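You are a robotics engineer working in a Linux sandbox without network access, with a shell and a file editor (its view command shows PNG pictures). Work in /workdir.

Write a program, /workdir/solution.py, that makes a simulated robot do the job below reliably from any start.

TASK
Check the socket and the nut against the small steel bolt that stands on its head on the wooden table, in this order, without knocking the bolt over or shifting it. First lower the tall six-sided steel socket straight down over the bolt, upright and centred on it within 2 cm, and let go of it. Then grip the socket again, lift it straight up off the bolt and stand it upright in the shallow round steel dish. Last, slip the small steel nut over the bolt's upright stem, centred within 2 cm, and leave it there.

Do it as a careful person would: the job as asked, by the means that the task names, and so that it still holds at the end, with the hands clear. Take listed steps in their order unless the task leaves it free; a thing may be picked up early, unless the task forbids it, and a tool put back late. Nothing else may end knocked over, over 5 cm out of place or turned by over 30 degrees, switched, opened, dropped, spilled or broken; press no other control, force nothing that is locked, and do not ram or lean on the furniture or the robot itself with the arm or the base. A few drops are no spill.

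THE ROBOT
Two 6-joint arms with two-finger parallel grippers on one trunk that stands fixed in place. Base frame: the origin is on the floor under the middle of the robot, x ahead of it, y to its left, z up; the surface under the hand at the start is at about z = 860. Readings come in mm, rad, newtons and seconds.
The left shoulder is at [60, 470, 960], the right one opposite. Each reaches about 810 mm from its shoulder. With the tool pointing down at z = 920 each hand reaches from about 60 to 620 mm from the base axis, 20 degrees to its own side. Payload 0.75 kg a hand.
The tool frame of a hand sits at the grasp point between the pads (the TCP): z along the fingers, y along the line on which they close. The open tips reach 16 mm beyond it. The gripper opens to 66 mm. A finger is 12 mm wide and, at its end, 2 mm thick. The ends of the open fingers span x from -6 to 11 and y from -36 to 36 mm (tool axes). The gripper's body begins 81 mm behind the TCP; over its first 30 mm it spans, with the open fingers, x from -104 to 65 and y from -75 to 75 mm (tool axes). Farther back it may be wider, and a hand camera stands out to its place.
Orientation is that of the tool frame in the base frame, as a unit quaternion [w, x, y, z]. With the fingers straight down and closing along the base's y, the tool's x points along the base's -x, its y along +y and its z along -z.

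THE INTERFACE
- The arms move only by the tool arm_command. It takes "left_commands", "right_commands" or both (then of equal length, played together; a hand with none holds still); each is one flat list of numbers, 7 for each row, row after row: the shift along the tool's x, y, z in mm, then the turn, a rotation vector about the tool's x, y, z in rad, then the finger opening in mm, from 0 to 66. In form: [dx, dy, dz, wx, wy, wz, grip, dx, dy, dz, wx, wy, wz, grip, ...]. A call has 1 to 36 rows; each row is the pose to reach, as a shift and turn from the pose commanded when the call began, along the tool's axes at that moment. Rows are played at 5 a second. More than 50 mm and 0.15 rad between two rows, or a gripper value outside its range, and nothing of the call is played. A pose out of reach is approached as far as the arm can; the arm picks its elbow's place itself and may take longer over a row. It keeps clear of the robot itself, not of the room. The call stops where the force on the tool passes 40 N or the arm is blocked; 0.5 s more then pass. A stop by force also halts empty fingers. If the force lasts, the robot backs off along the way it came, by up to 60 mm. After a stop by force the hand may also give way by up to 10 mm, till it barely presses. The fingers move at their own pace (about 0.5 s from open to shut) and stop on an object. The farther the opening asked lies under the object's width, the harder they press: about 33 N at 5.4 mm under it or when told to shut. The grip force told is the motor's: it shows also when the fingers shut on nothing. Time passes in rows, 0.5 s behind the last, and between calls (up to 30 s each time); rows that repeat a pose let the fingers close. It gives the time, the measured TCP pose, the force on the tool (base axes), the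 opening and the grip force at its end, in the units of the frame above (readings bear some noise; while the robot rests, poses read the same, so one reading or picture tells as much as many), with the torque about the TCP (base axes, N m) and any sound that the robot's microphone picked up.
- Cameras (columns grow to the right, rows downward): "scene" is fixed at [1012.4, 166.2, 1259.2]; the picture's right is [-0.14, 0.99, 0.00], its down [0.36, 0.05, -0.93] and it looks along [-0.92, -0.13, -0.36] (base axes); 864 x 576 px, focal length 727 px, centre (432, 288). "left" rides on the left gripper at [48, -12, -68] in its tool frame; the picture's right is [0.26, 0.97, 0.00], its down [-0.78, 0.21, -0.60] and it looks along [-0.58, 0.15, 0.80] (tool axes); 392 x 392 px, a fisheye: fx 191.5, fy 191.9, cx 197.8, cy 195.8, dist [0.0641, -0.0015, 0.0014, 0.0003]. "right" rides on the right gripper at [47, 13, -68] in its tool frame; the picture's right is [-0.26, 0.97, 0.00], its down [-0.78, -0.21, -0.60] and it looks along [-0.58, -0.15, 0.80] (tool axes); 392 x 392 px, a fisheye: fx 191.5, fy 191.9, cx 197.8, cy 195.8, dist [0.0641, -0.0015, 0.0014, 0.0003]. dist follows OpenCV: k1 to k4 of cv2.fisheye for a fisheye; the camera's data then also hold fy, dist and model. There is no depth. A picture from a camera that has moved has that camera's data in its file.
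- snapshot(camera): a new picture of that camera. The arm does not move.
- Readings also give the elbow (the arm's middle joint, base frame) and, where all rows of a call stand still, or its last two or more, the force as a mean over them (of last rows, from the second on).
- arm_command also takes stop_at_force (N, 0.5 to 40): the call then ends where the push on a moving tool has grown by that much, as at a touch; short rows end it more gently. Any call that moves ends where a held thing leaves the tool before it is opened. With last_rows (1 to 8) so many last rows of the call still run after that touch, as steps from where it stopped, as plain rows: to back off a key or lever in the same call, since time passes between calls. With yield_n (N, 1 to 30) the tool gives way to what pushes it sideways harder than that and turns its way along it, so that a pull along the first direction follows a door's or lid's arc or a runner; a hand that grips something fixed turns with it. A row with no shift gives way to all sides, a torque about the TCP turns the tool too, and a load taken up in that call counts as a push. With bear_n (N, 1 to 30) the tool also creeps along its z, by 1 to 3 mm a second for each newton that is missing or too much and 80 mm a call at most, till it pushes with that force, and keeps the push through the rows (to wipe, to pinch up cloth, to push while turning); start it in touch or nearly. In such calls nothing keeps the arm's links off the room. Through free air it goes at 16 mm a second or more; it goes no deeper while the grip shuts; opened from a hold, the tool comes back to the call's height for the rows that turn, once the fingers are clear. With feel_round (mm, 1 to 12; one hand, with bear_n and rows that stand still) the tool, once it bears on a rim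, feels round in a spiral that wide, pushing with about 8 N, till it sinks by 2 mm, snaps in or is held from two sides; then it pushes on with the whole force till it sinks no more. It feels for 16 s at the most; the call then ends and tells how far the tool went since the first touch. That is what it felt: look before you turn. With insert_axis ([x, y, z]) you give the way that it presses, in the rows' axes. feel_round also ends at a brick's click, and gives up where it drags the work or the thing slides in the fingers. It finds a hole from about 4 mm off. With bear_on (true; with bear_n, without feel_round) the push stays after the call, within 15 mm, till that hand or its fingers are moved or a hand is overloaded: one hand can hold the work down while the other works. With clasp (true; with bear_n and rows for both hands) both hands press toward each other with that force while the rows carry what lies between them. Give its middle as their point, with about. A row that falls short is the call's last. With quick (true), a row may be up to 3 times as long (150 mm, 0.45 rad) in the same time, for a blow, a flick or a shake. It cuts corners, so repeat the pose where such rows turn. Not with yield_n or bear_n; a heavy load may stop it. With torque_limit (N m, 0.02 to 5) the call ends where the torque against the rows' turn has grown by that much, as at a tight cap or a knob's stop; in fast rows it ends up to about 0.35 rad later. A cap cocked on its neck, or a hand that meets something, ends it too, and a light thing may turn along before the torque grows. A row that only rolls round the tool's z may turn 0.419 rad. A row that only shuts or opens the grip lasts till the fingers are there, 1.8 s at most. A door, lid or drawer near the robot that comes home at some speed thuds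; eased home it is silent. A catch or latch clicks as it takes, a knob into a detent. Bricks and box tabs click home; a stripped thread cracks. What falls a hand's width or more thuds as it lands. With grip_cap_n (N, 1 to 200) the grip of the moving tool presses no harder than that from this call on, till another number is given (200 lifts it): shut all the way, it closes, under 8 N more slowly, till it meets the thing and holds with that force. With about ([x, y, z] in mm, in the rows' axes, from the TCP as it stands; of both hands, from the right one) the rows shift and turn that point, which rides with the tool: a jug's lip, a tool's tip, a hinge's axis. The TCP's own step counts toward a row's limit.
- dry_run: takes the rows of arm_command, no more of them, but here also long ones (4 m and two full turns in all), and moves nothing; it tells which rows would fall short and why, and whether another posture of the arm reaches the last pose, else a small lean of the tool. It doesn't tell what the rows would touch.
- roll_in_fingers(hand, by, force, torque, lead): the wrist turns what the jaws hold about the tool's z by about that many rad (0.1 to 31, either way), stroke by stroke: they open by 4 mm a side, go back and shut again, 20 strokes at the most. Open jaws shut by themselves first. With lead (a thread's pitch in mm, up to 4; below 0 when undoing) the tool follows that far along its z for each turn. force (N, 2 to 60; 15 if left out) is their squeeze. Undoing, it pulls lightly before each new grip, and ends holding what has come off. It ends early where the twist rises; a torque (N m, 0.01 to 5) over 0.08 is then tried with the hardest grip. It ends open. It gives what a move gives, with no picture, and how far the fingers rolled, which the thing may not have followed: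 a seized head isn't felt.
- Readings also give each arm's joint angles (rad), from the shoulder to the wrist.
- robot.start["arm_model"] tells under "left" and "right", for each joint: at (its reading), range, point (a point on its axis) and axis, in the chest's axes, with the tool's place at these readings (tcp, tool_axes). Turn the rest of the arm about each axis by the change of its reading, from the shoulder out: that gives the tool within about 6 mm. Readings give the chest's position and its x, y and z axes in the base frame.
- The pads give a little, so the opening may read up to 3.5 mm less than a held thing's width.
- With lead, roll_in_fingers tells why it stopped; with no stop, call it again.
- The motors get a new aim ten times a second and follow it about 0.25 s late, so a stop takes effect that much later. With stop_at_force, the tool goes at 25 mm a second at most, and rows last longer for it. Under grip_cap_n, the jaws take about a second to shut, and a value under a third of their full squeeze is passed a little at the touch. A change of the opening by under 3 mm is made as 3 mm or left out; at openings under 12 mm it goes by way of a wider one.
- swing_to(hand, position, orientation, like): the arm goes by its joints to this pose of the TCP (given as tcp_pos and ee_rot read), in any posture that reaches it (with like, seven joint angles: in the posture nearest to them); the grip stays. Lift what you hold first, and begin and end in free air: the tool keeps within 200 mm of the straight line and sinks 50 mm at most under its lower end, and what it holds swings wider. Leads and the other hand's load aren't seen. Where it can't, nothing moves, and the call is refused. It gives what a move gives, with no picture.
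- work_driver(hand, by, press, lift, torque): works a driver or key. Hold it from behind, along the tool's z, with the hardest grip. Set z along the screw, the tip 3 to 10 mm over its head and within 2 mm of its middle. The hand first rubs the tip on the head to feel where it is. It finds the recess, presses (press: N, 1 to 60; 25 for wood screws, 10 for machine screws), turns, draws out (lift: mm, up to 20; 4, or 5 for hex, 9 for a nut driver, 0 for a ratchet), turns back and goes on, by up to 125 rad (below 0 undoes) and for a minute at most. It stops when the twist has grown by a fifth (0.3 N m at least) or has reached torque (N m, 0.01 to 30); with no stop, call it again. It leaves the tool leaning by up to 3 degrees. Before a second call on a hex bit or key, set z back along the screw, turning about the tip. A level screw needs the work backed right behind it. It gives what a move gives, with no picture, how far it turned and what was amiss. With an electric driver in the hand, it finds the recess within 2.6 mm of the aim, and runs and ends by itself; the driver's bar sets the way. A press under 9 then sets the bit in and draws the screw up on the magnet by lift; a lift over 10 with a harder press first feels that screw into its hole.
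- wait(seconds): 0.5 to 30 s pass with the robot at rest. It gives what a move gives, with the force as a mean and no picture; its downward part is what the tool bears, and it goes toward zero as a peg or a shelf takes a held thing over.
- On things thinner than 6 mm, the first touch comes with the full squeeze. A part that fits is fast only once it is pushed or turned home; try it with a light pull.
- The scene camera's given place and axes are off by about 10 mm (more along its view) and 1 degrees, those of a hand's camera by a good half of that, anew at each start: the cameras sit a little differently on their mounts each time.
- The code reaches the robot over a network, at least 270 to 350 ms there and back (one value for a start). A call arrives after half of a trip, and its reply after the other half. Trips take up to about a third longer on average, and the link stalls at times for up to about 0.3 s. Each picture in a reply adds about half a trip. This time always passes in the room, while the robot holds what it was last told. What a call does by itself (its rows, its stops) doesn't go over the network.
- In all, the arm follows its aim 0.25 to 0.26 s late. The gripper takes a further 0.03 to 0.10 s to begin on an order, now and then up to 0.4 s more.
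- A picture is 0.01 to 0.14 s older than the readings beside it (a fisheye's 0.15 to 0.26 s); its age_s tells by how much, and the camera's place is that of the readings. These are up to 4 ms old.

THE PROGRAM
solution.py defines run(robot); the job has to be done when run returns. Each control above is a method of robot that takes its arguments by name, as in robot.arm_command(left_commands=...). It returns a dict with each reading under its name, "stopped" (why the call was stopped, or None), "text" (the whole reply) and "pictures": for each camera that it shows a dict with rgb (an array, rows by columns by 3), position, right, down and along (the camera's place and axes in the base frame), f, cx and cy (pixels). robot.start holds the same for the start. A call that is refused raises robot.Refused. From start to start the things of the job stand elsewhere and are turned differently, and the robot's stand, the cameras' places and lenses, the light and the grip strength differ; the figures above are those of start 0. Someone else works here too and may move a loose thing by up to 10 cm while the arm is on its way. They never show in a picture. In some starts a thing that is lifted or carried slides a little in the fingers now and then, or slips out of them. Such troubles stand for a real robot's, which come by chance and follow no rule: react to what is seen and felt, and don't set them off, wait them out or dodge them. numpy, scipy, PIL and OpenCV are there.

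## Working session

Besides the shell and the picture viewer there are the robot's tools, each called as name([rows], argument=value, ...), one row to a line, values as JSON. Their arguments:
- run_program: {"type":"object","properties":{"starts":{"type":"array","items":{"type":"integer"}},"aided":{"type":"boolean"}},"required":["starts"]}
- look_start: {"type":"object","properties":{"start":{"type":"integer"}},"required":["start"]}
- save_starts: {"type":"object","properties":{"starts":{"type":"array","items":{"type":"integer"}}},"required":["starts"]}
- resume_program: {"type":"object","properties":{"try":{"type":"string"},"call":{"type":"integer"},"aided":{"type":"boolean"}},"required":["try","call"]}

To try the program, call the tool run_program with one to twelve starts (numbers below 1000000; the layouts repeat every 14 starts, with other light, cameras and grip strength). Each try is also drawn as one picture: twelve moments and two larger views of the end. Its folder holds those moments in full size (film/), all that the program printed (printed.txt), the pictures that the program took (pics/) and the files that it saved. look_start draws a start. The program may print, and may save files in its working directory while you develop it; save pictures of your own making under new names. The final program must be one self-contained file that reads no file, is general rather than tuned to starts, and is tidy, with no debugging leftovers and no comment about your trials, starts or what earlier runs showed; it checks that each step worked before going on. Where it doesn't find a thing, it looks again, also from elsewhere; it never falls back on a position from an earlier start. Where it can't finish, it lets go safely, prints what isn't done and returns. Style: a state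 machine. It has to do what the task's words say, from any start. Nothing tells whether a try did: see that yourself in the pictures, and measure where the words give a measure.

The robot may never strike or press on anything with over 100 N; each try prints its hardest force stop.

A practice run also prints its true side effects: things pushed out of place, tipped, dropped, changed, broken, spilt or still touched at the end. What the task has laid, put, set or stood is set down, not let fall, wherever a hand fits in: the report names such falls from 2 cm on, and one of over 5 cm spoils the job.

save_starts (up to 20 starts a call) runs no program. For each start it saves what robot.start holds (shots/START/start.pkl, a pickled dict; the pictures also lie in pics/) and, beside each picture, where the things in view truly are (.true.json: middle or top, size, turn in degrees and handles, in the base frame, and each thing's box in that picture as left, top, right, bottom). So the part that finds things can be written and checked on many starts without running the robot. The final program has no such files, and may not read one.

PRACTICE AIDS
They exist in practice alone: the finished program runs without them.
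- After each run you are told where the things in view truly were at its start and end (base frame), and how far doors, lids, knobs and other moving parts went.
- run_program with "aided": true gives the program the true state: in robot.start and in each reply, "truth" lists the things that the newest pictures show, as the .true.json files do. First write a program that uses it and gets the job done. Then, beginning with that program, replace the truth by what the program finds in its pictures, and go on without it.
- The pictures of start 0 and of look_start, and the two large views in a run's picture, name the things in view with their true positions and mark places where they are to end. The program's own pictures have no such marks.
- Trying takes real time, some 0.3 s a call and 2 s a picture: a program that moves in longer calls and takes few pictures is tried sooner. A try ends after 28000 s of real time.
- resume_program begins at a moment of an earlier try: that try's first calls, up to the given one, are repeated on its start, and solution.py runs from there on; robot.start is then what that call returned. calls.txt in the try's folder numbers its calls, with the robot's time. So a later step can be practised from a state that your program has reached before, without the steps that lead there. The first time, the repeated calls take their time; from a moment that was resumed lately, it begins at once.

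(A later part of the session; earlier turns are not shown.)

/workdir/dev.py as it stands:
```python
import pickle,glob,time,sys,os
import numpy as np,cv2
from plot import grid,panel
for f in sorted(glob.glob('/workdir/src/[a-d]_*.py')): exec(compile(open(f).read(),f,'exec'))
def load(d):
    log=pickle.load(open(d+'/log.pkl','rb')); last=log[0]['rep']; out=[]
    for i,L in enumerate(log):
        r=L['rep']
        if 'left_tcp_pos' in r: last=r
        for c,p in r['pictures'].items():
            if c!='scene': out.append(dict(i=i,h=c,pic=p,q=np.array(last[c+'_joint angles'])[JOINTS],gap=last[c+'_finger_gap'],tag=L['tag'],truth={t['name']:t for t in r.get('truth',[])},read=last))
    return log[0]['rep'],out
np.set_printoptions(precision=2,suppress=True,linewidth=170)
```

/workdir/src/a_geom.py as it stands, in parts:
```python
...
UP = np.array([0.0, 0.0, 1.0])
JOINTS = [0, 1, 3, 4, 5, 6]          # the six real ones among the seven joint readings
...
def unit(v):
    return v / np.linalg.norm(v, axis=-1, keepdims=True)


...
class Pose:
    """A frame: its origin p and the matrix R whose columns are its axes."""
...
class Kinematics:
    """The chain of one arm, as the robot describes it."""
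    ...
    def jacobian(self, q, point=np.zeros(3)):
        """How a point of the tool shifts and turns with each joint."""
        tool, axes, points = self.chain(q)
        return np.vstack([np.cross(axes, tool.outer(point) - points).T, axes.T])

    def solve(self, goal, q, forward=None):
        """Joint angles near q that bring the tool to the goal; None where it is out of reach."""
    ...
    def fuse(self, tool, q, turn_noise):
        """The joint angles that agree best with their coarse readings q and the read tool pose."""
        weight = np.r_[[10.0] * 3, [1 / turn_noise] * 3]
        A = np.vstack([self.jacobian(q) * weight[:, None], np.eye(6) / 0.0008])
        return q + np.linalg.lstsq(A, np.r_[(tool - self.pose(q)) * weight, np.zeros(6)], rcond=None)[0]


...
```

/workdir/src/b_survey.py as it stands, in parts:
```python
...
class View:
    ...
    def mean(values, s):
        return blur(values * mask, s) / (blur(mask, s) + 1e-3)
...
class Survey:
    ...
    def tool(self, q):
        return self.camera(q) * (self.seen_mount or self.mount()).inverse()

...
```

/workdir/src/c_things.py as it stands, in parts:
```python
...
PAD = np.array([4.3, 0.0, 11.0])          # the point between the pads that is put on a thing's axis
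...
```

run_program(starts=[1,9,10], aided=true)

```text
start 1: the program ran to its end; ended at 1822 s after 1259 calls; force stops 0; side effects: dish nut is still touched; picture: runs/019_start1/film.png
truly, at the start (base frame, mm): deep plug socket middle [290.0, 157.0, 892.0], turned -98.0 degrees; bolt middle [343.0, 87.0, 876.0], turned -98.0 degrees; parts dish middle [474.0, 79.0, 873.0], turned 16.0 degrees; nut middle [300.0, -4.0, 865.0], turned -152.0 degrees; mixing cup middle [300.0, -200.0, 911.0], turned -90.0 degrees; two-cycle oil bottle cap middle [500.0, -200.0, 1004.0], turned -90.0 degrees; shop rag middle [302.0, -272.0, 865.0], its own corners [[343.0, -258.0, 861.0], [337.0, -255.0, 862.0], [327.0, -253.0, 861.0], [333.0, -223.0, 865.0]], 33% lying open; two-cycle oil bottle middle [500.0, -200.0, 935.0], turned -90.0 degrees; stir stick middle [240.0, -330.0, 863.0], turned -90.0 degrees; coolant overflow tank middle [610.0, -80.0, 920.0], turned -90.0 degrees; coolant bottle cap middle [560.0, -310.0, 1004.0], turned -90.0 degrees; mixing fuel bottle cap middle [450.0, -410.0, 1004.0], turned -90.0 degrees; coolant bottle middle [560.0, -310.0, 935.0], turned -90.0 degrees; mixing fuel bottle middle [450.0, -410.0, 935.0], turned -90.0 degrees
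truly, at the end (base frame, mm): deep plug socket middle [290.0, 157.0, 892.0], turned -98.0 degrees; bolt middle [343.0, 87.0, 876.0], turned -98.0 degrees; parts dish middle [474.0, 79.0, 873.0], turned 16.0 degrees; nut middle [343.0, 87.0, 902.0], turned -96.0 degrees; stir stick middle [240.0, -330.0, 863.0], turned -90.0 degrees; mixing cup middle [300.0, -200.0, 911.0], turned -90.0 degrees; mixing fuel bottle cap middle [450.0, -410.0, 1004.0], turned -90.0 degrees; shop rag middle [302.0, -272.0, 865.0], its own corners [[343.0, -258.0, 861.0], [337.0, -255.0, 862.0], [327.0, -253.0, 861.0], [333.0, -223.0, 865.0]], 33% lying open; coolant overflow tank middle [610.0, -80.0, 920.0], turned -90.0 degrees; two-cycle oil bottle middle [500.0, -200.0, 935.0], turned -90.0 degrees; mixing fuel bottle middle [450.0, -410.0, 935.0], turned -90.0 degrees; two-cycle oil bottle cap middle [500.0, -200.0, 1004.0], turned -90.0 degrees; rubber stamp middle [620.0, 300.0, 899.0], turned -180.0 degrees; coolant bottle cap middle [560.0, -310.0, 1004.0], turned -90.0 degrees; service card middle [600.0, 400.0, 861.0], turned -180.0 degrees; coolant bottle middle [560.0, -310.0, 935.0], turned -90.0 degrees
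Not done: slip the nut over the bolt

start 9: the program ran to its end; ended at 1835 s after 1293 calls; force stops 0; side effects: dish nut tipped; dish nut is still touched; picture: runs/019_start9/film.png
truly, at the start (base frame, mm): deep plug socket middle [310.0, 218.0, 892.0], turned 176.0 degrees; bolt middle [384.0, 198.0, 876.0], turned 126.0 degrees; parts dish middle [549.0, 84.0, 873.0], turned 135.0 degrees; nut middle [310.0, 68.0, 865.0], turned 25.0 degrees; mixing fuel bottle cap middle [500.0, -410.0, 1004.0], turned -90.0 degrees; mixing fuel bottle middle [500.0, -410.0, 935.0], turned -90.0 degrees; stir stick middle [290.0, -330.0, 863.0], turned -90.0 degrees; shop rag middle [352.0, -272.0, 865.0], its own corners [[393.0, -258.0, 861.0], [387.0, -255.0, 862.0], [377.0, -253.0, 861.0], [383.0, -223.0, 865.0]], 33% lying open; coolant bottle cap middle [610.0, -310.0, 1004.0], turned -90.0 degrees; coolant bottle middle [610.0, -310.0, 935.0], turned -90.0 degrees; mixing cup middle [350.0, -200.0, 911.0], turned -90.0 degrees; two-cycle oil bottle cap middle [550.0, -200.0, 1004.0], turned -90.0 degrees; two-cycle oil bottle middle [550.0, -200.0, 935.0], turned -90.0 degrees; service card middle [650.0, 400.0, 861.0], turned -180.0 degrees; rubber stamp middle [670.0, 300.0, 899.0], turned -180.0 degrees
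truly, at the end (base frame, mm): deep plug socket middle [310.0, 218.0, 892.0], turned 176.0 degrees; bolt middle [384.0, 198.0, 876.0], turned 126.0 degrees; parts dish middle [549.0, 84.0, 873.0], turned 135.0 degrees; nut middle [391.0, 198.0, 901.0], turned 128.0 degrees; stir stick middle [290.0, -330.0, 863.0], turned -90.0 degrees; rubber stamp middle [670.0, 300.0, 899.0], turned -180.0 degrees; mixing cup middle [350.0, -200.0, 911.0], turned -90.0 degrees; shop rag middle [352.0, -272.0, 865.0], its own corners [[393.0, -258.0, 861.0], [387.0, -255.0, 862.0], [377.0, -253.0, 861.0], [383.0, -223.0, 865.0]], 33% lying open; service card middle [650.0, 400.0, 861.0], turned -180.0 degrees; mixing fuel bottle cap middle [500.0, -410.0, 1004.0], turned -90.0 degrees; mixing fuel bottle middle [500.0, -410.0, 935.0], turned -90.0 degrees; coolant overflow tank middle [660.0, -80.0, 920.0], turned -90.0 degrees; two-cycle oil bottle cap middle [550.0, -200.0, 1004.0], turned -90.0 degrees; coolant bottle cap middle [610.0, -310.0, 1004.0], turned -90.0 degrees; two-cycle oil bottle middle [550.0, -200.0, 935.0], turned -90.0 degrees
Not done: slip the nut over the bolt

start 10: the program ran to its end; ended at 1843 s after 1253 calls; force stops 0; side effects: dish nut is still touched; picture: runs/019_start10/film.png
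truly, at the start (base frame, mm): deep plug socket middle [245.0, 217.0, 892.0], turned -74.0 degrees; bolt middle [315.0, -3.0, 876.0], turned 175.0 degrees; parts dish middle [496.0, 173.0, 873.0], turned -29.0 degrees; nut middle [263.0, -50.0, 865.0], turned 98.0 degrees; mixing cup middle [300.0, -250.0, 911.0], turned -90.0 degrees; two-cycle oil bottle cap middle [500.0, -250.0, 1004.0], turned -90.0 degrees; two-cycle oil bottle middle [500.0, -250.0, 935.0], turned -90.0 degrees; shop rag middle [302.0, -322.0, 865.0], its own corners [[343.0, -308.0, 861.0], [337.0, -305.0, 862.0], [327.0, -303.0, 861.0], [333.0, -273.0, 865.0]], 33% lying open; coolant overflow tank middle [610.0, -130.0, 920.0], turned -90.0 degrees; rubber stamp middle [620.0, 250.0, 899.0], turned -180.0 degrees; stir stick middle [240.0, -380.0, 863.0], turned -90.0 degrees; service card middle [600.0, 350.0, 861.0], turned -180.0 degrees; coolant bottle cap middle [560.0, -360.0, 1004.0], turned -90.0 degrees
truly, at the end (base frame, mm): deep plug socket middle [245.0, 217.0, 892.0], turned -74.0 degrees; bolt middle [315.0, -3.0, 876.0], turned 175.0 degrees; parts dish middle [496.0, 173.0, 873.0], turned -29.0 degrees; nut middle [315.0, -4.0, 902.0], turned 117.0 degrees; mixing cup middle [300.0, -250.0, 911.0], turned -90.0 degrees; stir stick middle [240.0, -380.0, 863.0], turned -90.0 degrees; shop rag middle [302.0, -322.0, 865.0], its own corners [[343.0, -308.0, 861.0], [337.0, -305.0, 862.0], [327.0, -303.0, 861.0], [333.0, -273.0, 865.0]], 33% lying open; mixing fuel bottle cap middle [450.0, -460.0, 1004.0], turned -90.0 degrees; two-cycle oil bottle middle [500.0, -250.0, 935.0], turned -90.0 degrees; two-cycle oil bottle cap middle [500.0, -250.0, 1004.0], turned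 -90.0 degrees; coolant overflow tank middle [610.0, -130.0, 920.0], turned -90.0 degrees; mixing fuel bottle middle [450.0, -460.0, 935.0], turned -90.0 degrees; coolant bottle cap middle [560.0, -360.0, 1004.0], turned -90.0 degrees; rubber stamp middle [620.0, 250.0, 899.0], turned -180.0 degrees; coolant bottle middle [560.0, -360.0, 935.0], turned -90.0 degrees
Not done: slip the nut over the bolt
```

```bash
cd /workdir && for s in 1 9 10; do grep -E "^(X|TROUBLE|plan)" runs/019_start$s/notes.txt | sed 's/  */ /g' | cut -c1-160; done; grep -E "^(X|thread)" runs/019_start1/notes.txt | head -42 | sed 's/  */ /g; s/thread//; s/False/0/g; s/True/1/g' | paste - - -
```

```text
plan nut [0.25 4.7 0.2 ] -0.48
X 0 False 120 [0.13 0.03 1.62] [0, 0, 22] 1 0 [343.0, 87.0]
X 1 False 120 [ 0.51 -0.08 2.62] [0, 0, 22] 1 0 [343.0, 87.0]
X 2 False 120 [0.09 0.04 1.68] [0, 0, 22] 1 0 [343.0, 87.0]
X 3 False 120 [ 0.32 -0.07 2.96] [0, 0, 23] 3 0 [343.0, 87.0]
X 4 False 120 [ 0.51 -0.1 2.76] [0, -1, 23] 2 0 [343.0, 87.0]
X 5 False 120 [ 0.66 -0.17 3.48] [0, -1, 23] 4 0 [343.0, 87.0]
X 6 False 120 [0.53 0.11 2.58] [0, -1, 23] 0 0 [343.0, 87.0]
X 7 False 120 [ 0.4 -0.11 3.14] [0, 0, 23] 0 0 [343.0, 87.0]
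X 8 False 82 [-0.39 0.47 0.15] [0, 1, 20] 1 0 [343.0, 87.0]
X 9 False 120 [-0.26 0.23 0.25] [0, 0, 21] 3 0 [343.0, 87.0]
plan nut [2.33 3.57 0.4 ] -1.7
X 0 False 120 [0.56 0.87 4.02] [1, 0, 24] 2 0 [384.0, 198.0]
X 1 False 120 [0.4 0.01 4.2 ] [1, -1, 24] 7 0 [384.0, 198.0]
X 2 False 120 [0.78 0.09 3.66] [1, -1, 24] 3 0 [384.0, 198.0]
X 3 False 120 [0.95 0.37 4.75] [1, 0, 25] 4 0 [384.0, 198.0]
X 4 False 120 [0.68 0.08 3.62] [1, -1, 24] 3 0 [384.0, 198.0]
X 5 False 120 [0.68 0.29 3.41] [1, -1, 24] 6 0 [384.0, 198.0]
X 6 False 120 [ 0.37 -0.06 2.18] [0, 0, 22] 1 0 [384.0, 198.0]
X 7 False 120 [0.5 0.16 3.6 ] [1, 0, 24] 2 0 [384.0, 198.0]
X 8 False 120 [-0.16 -0.15 1.61] [0, 0, 22] 2 0 [384.0, 198.0]
X 9 False 120 [3.88 1.31 6.49] [7, 0, 25] 47 0 [384.0, 198.0]
plan nut [0.21 4.84 0.2 ] -0.22
X 0 False 120 [0.68 0.21 3.91] [0, -1, 24] 1 0 [315.0, -3.0]
X 1 False 120 [-0.07 0.22 3.28] [0, 0, 23] 3 0 [315.0, -3.0]
X 2 False 120 [ 0.55 -0.04 2.98] [0, -1, 23] 1 0 [315.0, -3.0]
X 3 False 120 [0.51 0. 2.02] [0, -1, 22] 5 0 [315.0, -3.0]
X 4 False 120 [0.55 0.03 2.69] [0, -1, 23] 2 0 [315.0, -3.0]
X 5 False 100 [-0.46 -0.66 0.45] [-1, 0, 21] 2 0 [315.0, -3.0]
X 6 False 95 [-0.39 -0.74 0.26] [-1, 0, 20] 2 0 [315.0, -3.0]
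X 7 False 120 [ 0.25 -0.06 2.42] [0, 0, 22] 3 0 [315.0, -3.0]
X 8 False 120 [0.97 0.43 4.42] [1, -1, 24] 1 0 [315.0, -3.0]
X 9 False 120 [0.26 0.43 2.83] [0, 0, 23] 4 0 [315.0, -3.0]
 [0.09 0.53] 7.88 0 0	 [-0.06 0.09] 4.37 0 1	 [-0.1 0.06] 4.13 1 1
 [-0.14 0.15] 4.22 1 1	 [-0.23 0.15] 4.22 1 0	 [-0.23 0.15] 4.22 1 0
 [-0.14 0.24] 4.13 1 0	 [-0.06 0.17] 4.04 1 1	 [-0.07 0.18] 3.86 1 1
 [ 0.01 -0.08] 3.94 1 1	 [ 0.04 -0.1 ] 3.73 1 1	 [ 0.04 -0.1 ] 3.73 1 1
 [-0.05 -0.1 ] 3.73 1 1	 [-0.04 -0.02] 3.73 1 1	 [-0.13 -0.03] 3.82 1 1
 [-0.04 -0.02] 3.73 1 1	 [-0.04 -0.02] 3.73 1 1	 [-0.15 0.09] 3.62 1 1
 [-0.15 0.09] 3.62 1 1	 [-0.15 0.1 ] 3.52 1 1	 [-0.28 0.14] 3.4 1 0
 [-0.19 0.14] 3.4 1 1	 [-0.1 0.25] 3.22 1 0	 [-0.02 0.17] 3.13 1 1
 [0.05 0.11] 2.94 1 1	 [0.05 0.11] 2.85 1 1	 [0.14 0.01] 2.75 1 1
 [-0.05 0.11] 2.48 1 1	 [-0.14 0.11] 2.48 1 1	 [-0.14 0.12] 2.39 1 1
 [-0.15 0.04] 2.29 1 1	 [-0.07 -0.04] 2.2 1 1	 [-0.07 0.06] 2.11 1 1
 [-0.16 0.05] 2.11 1 1	 [-0.2 0.1] 1.97 1 1	 [-0.12 -0.15] 1.96 1 1
 [-0.03 -0.06] 1.87 1 1	 [-0.04 -0.05] 1.78 1 1	 [-0.12 0.03] 1.87 1 1
 [-0.12 0.03] 1.87 1 1	 [-0.23 0.05] 1.88 1 1	 [-0.14 0.06] 1.79 1 1
```

```bash
cd /workdir
cat > t_x.py <<'EOF'
from dev import *
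for d,h in (('019_start1','left'),('019_start9','left'),('019_start10','right')):
    L=pickle.load(open('runs/'+d+'/log.pkl','rb')); kin=Kinematics(L[0]['rep'],h); X=[]; last=None
    for l in L:
        r=l['rep']
        if 'time_s' not in r: continue
        w,x,y,z=r[h+'_ee_rot']; tool=Pose(r[h+'_tcp_pos'],Rotation.from_quat([x,y,z,w]).as_matrix()); q=kin.fuse(tool,np.array(r[h+'_joint angles'])[JOINTS],0.0008)
        if l['tag']=='set_down' and last is not None:
            c=l['args'].get(h+'_commands'); J=kin.jacobian(q,PAD); dq=q-last
            if c is None: da=np.zeros(6)
            else: da=np.linalg.solve(kin.jacobian(q),np.r_[tool.R@c[-7:-4],tool.R@c[-4:-1]])
            rad=unit((tool.p-kin.shoulder)*[1,1,0]); tan=np.cross(UP,rad); m=J[:3]@(dq*[1,0,1,1,1,1])
            X.append([c is None,np.linalg.norm(J[:3]@da),*(da*1000),m@rad,m@tan,(J[:3]@dq)[2]])
        last=q
    X=np.array(X); print(d,'waits',int(X[:,0].sum()),'rms rad,tan',X[X[:,0]==1][:,8:10].std(0))
    X=X[(X[:,0]==0)&(abs(X[:,[2,6]]).max(1)<1.0)]
    for a,b in ((0,.15),(.15,.3),(.3,.6),(.6,1.2),(1.2,3),(3,8),(8,30)):
        U=X[(X[:,1]>a)&(X[:,1]<=b)]
        if len(U): print('   cmd %.2f-%.2f'%(a,b),len(U),'mean',U[:,8:].mean(0),'sd',U[:,8:].std(0))
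EOF
python3 t_x.py; grep -E "^(X|thread)" runs/019_start10/notes.txt | sed -n '1,60p' | sed 's/  */ /g; s/thread//; s/False/0/g; s/True/1/g' | paste - - - -
```

```text
019_start1 waits 252 rms rad,tan [0.11 0.09]
   cmd 0.00-0.15 246 mean [ 0.01 -0.01 -0.06] sd [0.15 0.15 0.1 ]
   cmd 0.15-0.30 58 mean [-0.05 -0.   -0.08] sd [0.2  0.16 0.13]
   cmd 0.30-0.60 6 mean [-0.09 -0.05 -0.15] sd [0.1  0.09 0.12]
   cmd 8.00-30.00 7 mean [-0.47  0.14  2.6 ] sd [0.55 0.39 2.07]
019_start9 waits 42 rms rad,tan [0.14 0.09]
   cmd 0.00-0.15 310 mean [-0.04 -0.   -0.03] sd [0.23 0.15 0.11]
   cmd 0.15-0.30 44 mean [0.   0.04 0.02] sd [0.34 0.26 0.17]
   cmd 0.30-0.60 1 mean [ 0.12 -0.01  0.09] sd [0. 0. 0.]
   cmd 0.60-1.20 1 mean [ 0.18 -0.08  0.09] sd [0. 0. 0.]
   cmd 3.00-8.00 2 mean [ 0.17  0.62 -0.95] sd [0.53 0.06 1.24]
   cmd 8.00-30.00 2 mean [-0.17 -0.49  3.25] sd [0.48 0.07 1.32]
019_start10 waits 1183 rms rad,tan [0. 0.]
 [ 0.92 -0.8 ] 6.77 0 0	 [-0.17 0.82] 5.24 0 0	 [-0.19 0.8 ] 4.92 0 0	 [ 0.21 -0.46] 4.47 1 0
 [ 0.08 -0.47] 4.33 1 0	 [ 0.63 -0.11] 4.23 1 0	 [0.49 0.11] 4.38 1 0	 [0.4 0.09] 4.56 1 0
 [0.22 0.19] 4.68 1 0	 [0.04 0.17] 4.77 1 1	 [-0.03 0.17] 4.77 1 1	 [ 0.17 -0.47] 4.6 1 0
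 [ 0.08 -0.38] 4.79 1 0	 [-0.02 -0.17] 4.99 1 1	 [-0.19 -0.1 ] 4.99 1 1	 [-0.21 0.02] 4.94 1 1
 [-0.13 0.04] 4.76 1 1	 [-0.13 0.04] 4.76 1 1	 [-0.22 0.13] 4.67 1 0	 [-0.21 0.23] 4.48 1 0
 [ 0.06 -0.03] 4.1 1 1	 [ 0.1 -0.12] 3.79 1 1	 [ 0.18 -0.11] 3.61 1 1	 [-0.05 -0.23] 3.47 1 1
 [ 0.04 -0.22] 3.38 1 1	 [-0.06 -0.3 ] 3.29 1 0	 [-0.05 -0.13] 3.29 1 1	 [-0.1 0.18] 3.47 1 1
 [-0.1 0.26] 3.47 1 0	 [-0.19 0.35] 3.38 1 0	 [-0.19 0.36] 3.29 1 0	 [-0.19 0.36] 3.2 1 0
 [-0.2 0.37] 3.1 1 0	 [-0.12 0.3 ] 3.01 1 0	 [-0.09 0.13] 2.88 1 1	 [-0.1 0.14] 2.79 1 1
 [-0.1 0.15] 2.7 1 1	 [-0.12 0.1 ] 2.58 1 1	 [-0.12 0.1 ] 2.49 1 1	 [-0.12 0.1 ] 2.49 1 1
 [-0.04 0.12] 2.4 1 1	 [0.2 0.17] 2.38 1 1	 [0.1 0.08] 2.38 1 1	 [0.02 0.03] 2.32 1 1
 [-0.09 0.16] 2.43 1 1	 [-0.12 0.28] 2.54 1 1	 [-0.2 0.35] 2.63 1 0	 [-0.25 0.46] 2.51 1 0
 [-0.19 0.28] 2.38 1 0	 [-0.11 0.22] 2.34 1 1	 [0.04 0. ] 2.19 1 1	 [-0.07 0. ] 2.1 1 1
 [-0.08 0.13] 2.3 1 1	 [-0.17 0.12] 2.3 1 1	 [-0.08 0.13] 2.21 1 1	 [-0.09 0.06] 2.12 1 1
 [-0.09 0.14] 2.12 1 1	 [-0.18 0.14] 2.26 1 1	 [-0.27 0.14] 2.17 1 1	 [-0.12 -0.08] 2.05 1 1
```

```bash
cd /workdir && wc -l src/*.py && cat src/d_arm.py
```

```text
  164 src/a_geom.py
   82 src/a_gfit.py
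  318 src/b_survey.py
  165 src/c_things.py
  108 src/d_arm.py
  257 src/e_hand.py
  124 src/f_job.py
   20 src/rec.py
 1238 total


# ---------------------------------------------------------------- moving one arm

class Trouble(Exception):
    """A step did not work."""


class Slipped(Trouble):
    """The held thing has left the fingers."""


class Arm:
    """Moves one hand to true poses over the table.

    Friction makes each joint rest up to `play` short of its aim, about a mean `lag`.
    Both are tracked from the readings and put onto the aims beforehand."""

    PLAY = np.array([2.3, 19.0, 7.0, 1.5, 1.8, 2.3]) / 1000
    LAG = np.array([0.0, -11.0, 2.0, 0.0, -3.0, 0.0]) / 1000
    NOISE = np.array([2.5, 4.0, 5.0, 3.0, 4.0, 3.0]) / 1000          # of the motors' aims, anew at each move

    def __init__(self, robot, hand):
        self.robot, self.hand = robot, hand
        self.kin = Kinematics(robot.start, hand)
        self.survey = Survey(self.kin, robot.start["pictures"][hand])
        self.read(robot.start)
        self.aim, self.grip = self.q.copy(), 66.0
        self.friction = np.column_stack([self.LAG, self.PLAY])
        self.doubt = np.array([np.diag([0.003, play / 4]) ** 2 for play in self.PLAY])

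    def read(self, reply):
        w, x, y, z = reply[self.hand + "_ee_rot"]
        tool = Pose(reply[self.hand + "_tcp_pos"], Rotation.from_quat([x, y, z, w]).as_matrix())
        self.q = self.kin.fuse(tool, np.array(reply[self.hand + "_joint angles"])[JOINTS], 0.0008)
        self.gap = reply[self.hand + "_finger_gap"]

    def tool(self):
        return self.survey.tool(self.q)

    def angles_for(self, goal, near=None):
        return self.kin.solve(goal, self.q if near is None else near, self.survey.tool)

    def send(self, aims, **options):
        """Plays rows that take the motors' aims through these joint angles."""
        start = self.kin.pose(self.aim).inverse()
        rows = []
        for aim in aims:
            step = start * self.kin.pose(aim)
            rows += [*step.p, *turn_vector(step.R), self.grip]
        reply = self.robot.arm_command(**{self.hand + "_commands": [float(v) for v in rows]}, **options)
        self.read(reply)
        self.aim = aims[-1]
        if reply["stopped"]:
            self.aim = self.q + self.friction[:, 0]
            kind = Slipped if "left the tool" in reply["stopped"] else Trouble
            raise kind(f"the {self.hand} arm {reply['stopped']}")

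    def follow(self, path, rest=True, creep=0.0):
        """Takes the joints along the path, and learns their friction from where they end."""
        lag, play = self.friction.T
        before, aims = self.q, []
        for last, q in zip([before] + path, path):
            side = np.clip((q - last) / (0.08 * play), -1, 1)
            aims.append(q + lag + (side + creep) * play)
        push = aims[-1]
        self.send(aims + [push] * 2 + [path[-1] + lag] * rest)
        moved = self.q - before
        self.doubt[:, 0, 0] += 0.0004 ** 2 + (0.005 * np.linalg.norm(moved)) ** 2
        for j in np.flatnonzero(abs(side) == 1):
            row = np.array([1.0, side[j]])
            surprise = push[j] - self.q[j] - row @ self.friction[j]
            if surprise * side[j] > 0 or abs(moved[j]) > 0.15 * play[j]:
                gain = self.doubt[j] @ row / (row @ self.doubt[j] @ row + self.NOISE[j] ** 2)
                self.friction[j] += gain * surprise
                self.doubt[j] -= np.outer(gain, row @ self.doubt[j])
        self.friction[:, 1] = np.clip(self.friction[:, 1], self.PLAY / 3, self.PLAY * 2)

    def travel(self, goal, pace=30.0):
        """Goes to the goal in a straight line, `pace` mm a row, easing in and out."""
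        start = self.tool()
        way = goal - start
        count = int(1.5 * max(np.linalg.norm(way[:3]) / pace, np.linalg.norm(way[3:]) / 0.1)) + 1
        path, q = [], self.q
        for share in np.arange(1, count + 1) / count:
            q = self.angles_for(start + way * share * share * (3 - 2 * share), q)
            if q is None:
                raise Trouble(f"the {self.hand} hand cannot reach {goal.p.round()}")
            path.append(q)
        for first in range(0, count, 32):
            self.follow(path[first:first + 32])

    def nudge(self, step, creep=0.0):
        """Turns some joints a little, while friction holds the others.
        A joint that is pushed by only a share `creep` of its play moves on slowly until the next move."""
        self.follow([self.q + step * min(1.0, 0.03 / (abs(step).max() + 1e-9))], False, creep)

    def wait(self):
        self.read(self.robot.wait(seconds=0.5))

    def set_fingers(self, *openings):
        """Takes the fingers through these openings with the arm at rest."""
        self.grip = openings[-1]
        rows = [float(v) for opening in openings for v in (0, 0, 0, 0, 0, 0, opening)]
        self.read(self.robot.arm_command(**{self.hand + "_commands": rows}))

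    def snapshot(self):
        return self.robot.snapshot(camera=self.hand)["pictures"][self.hand]
```

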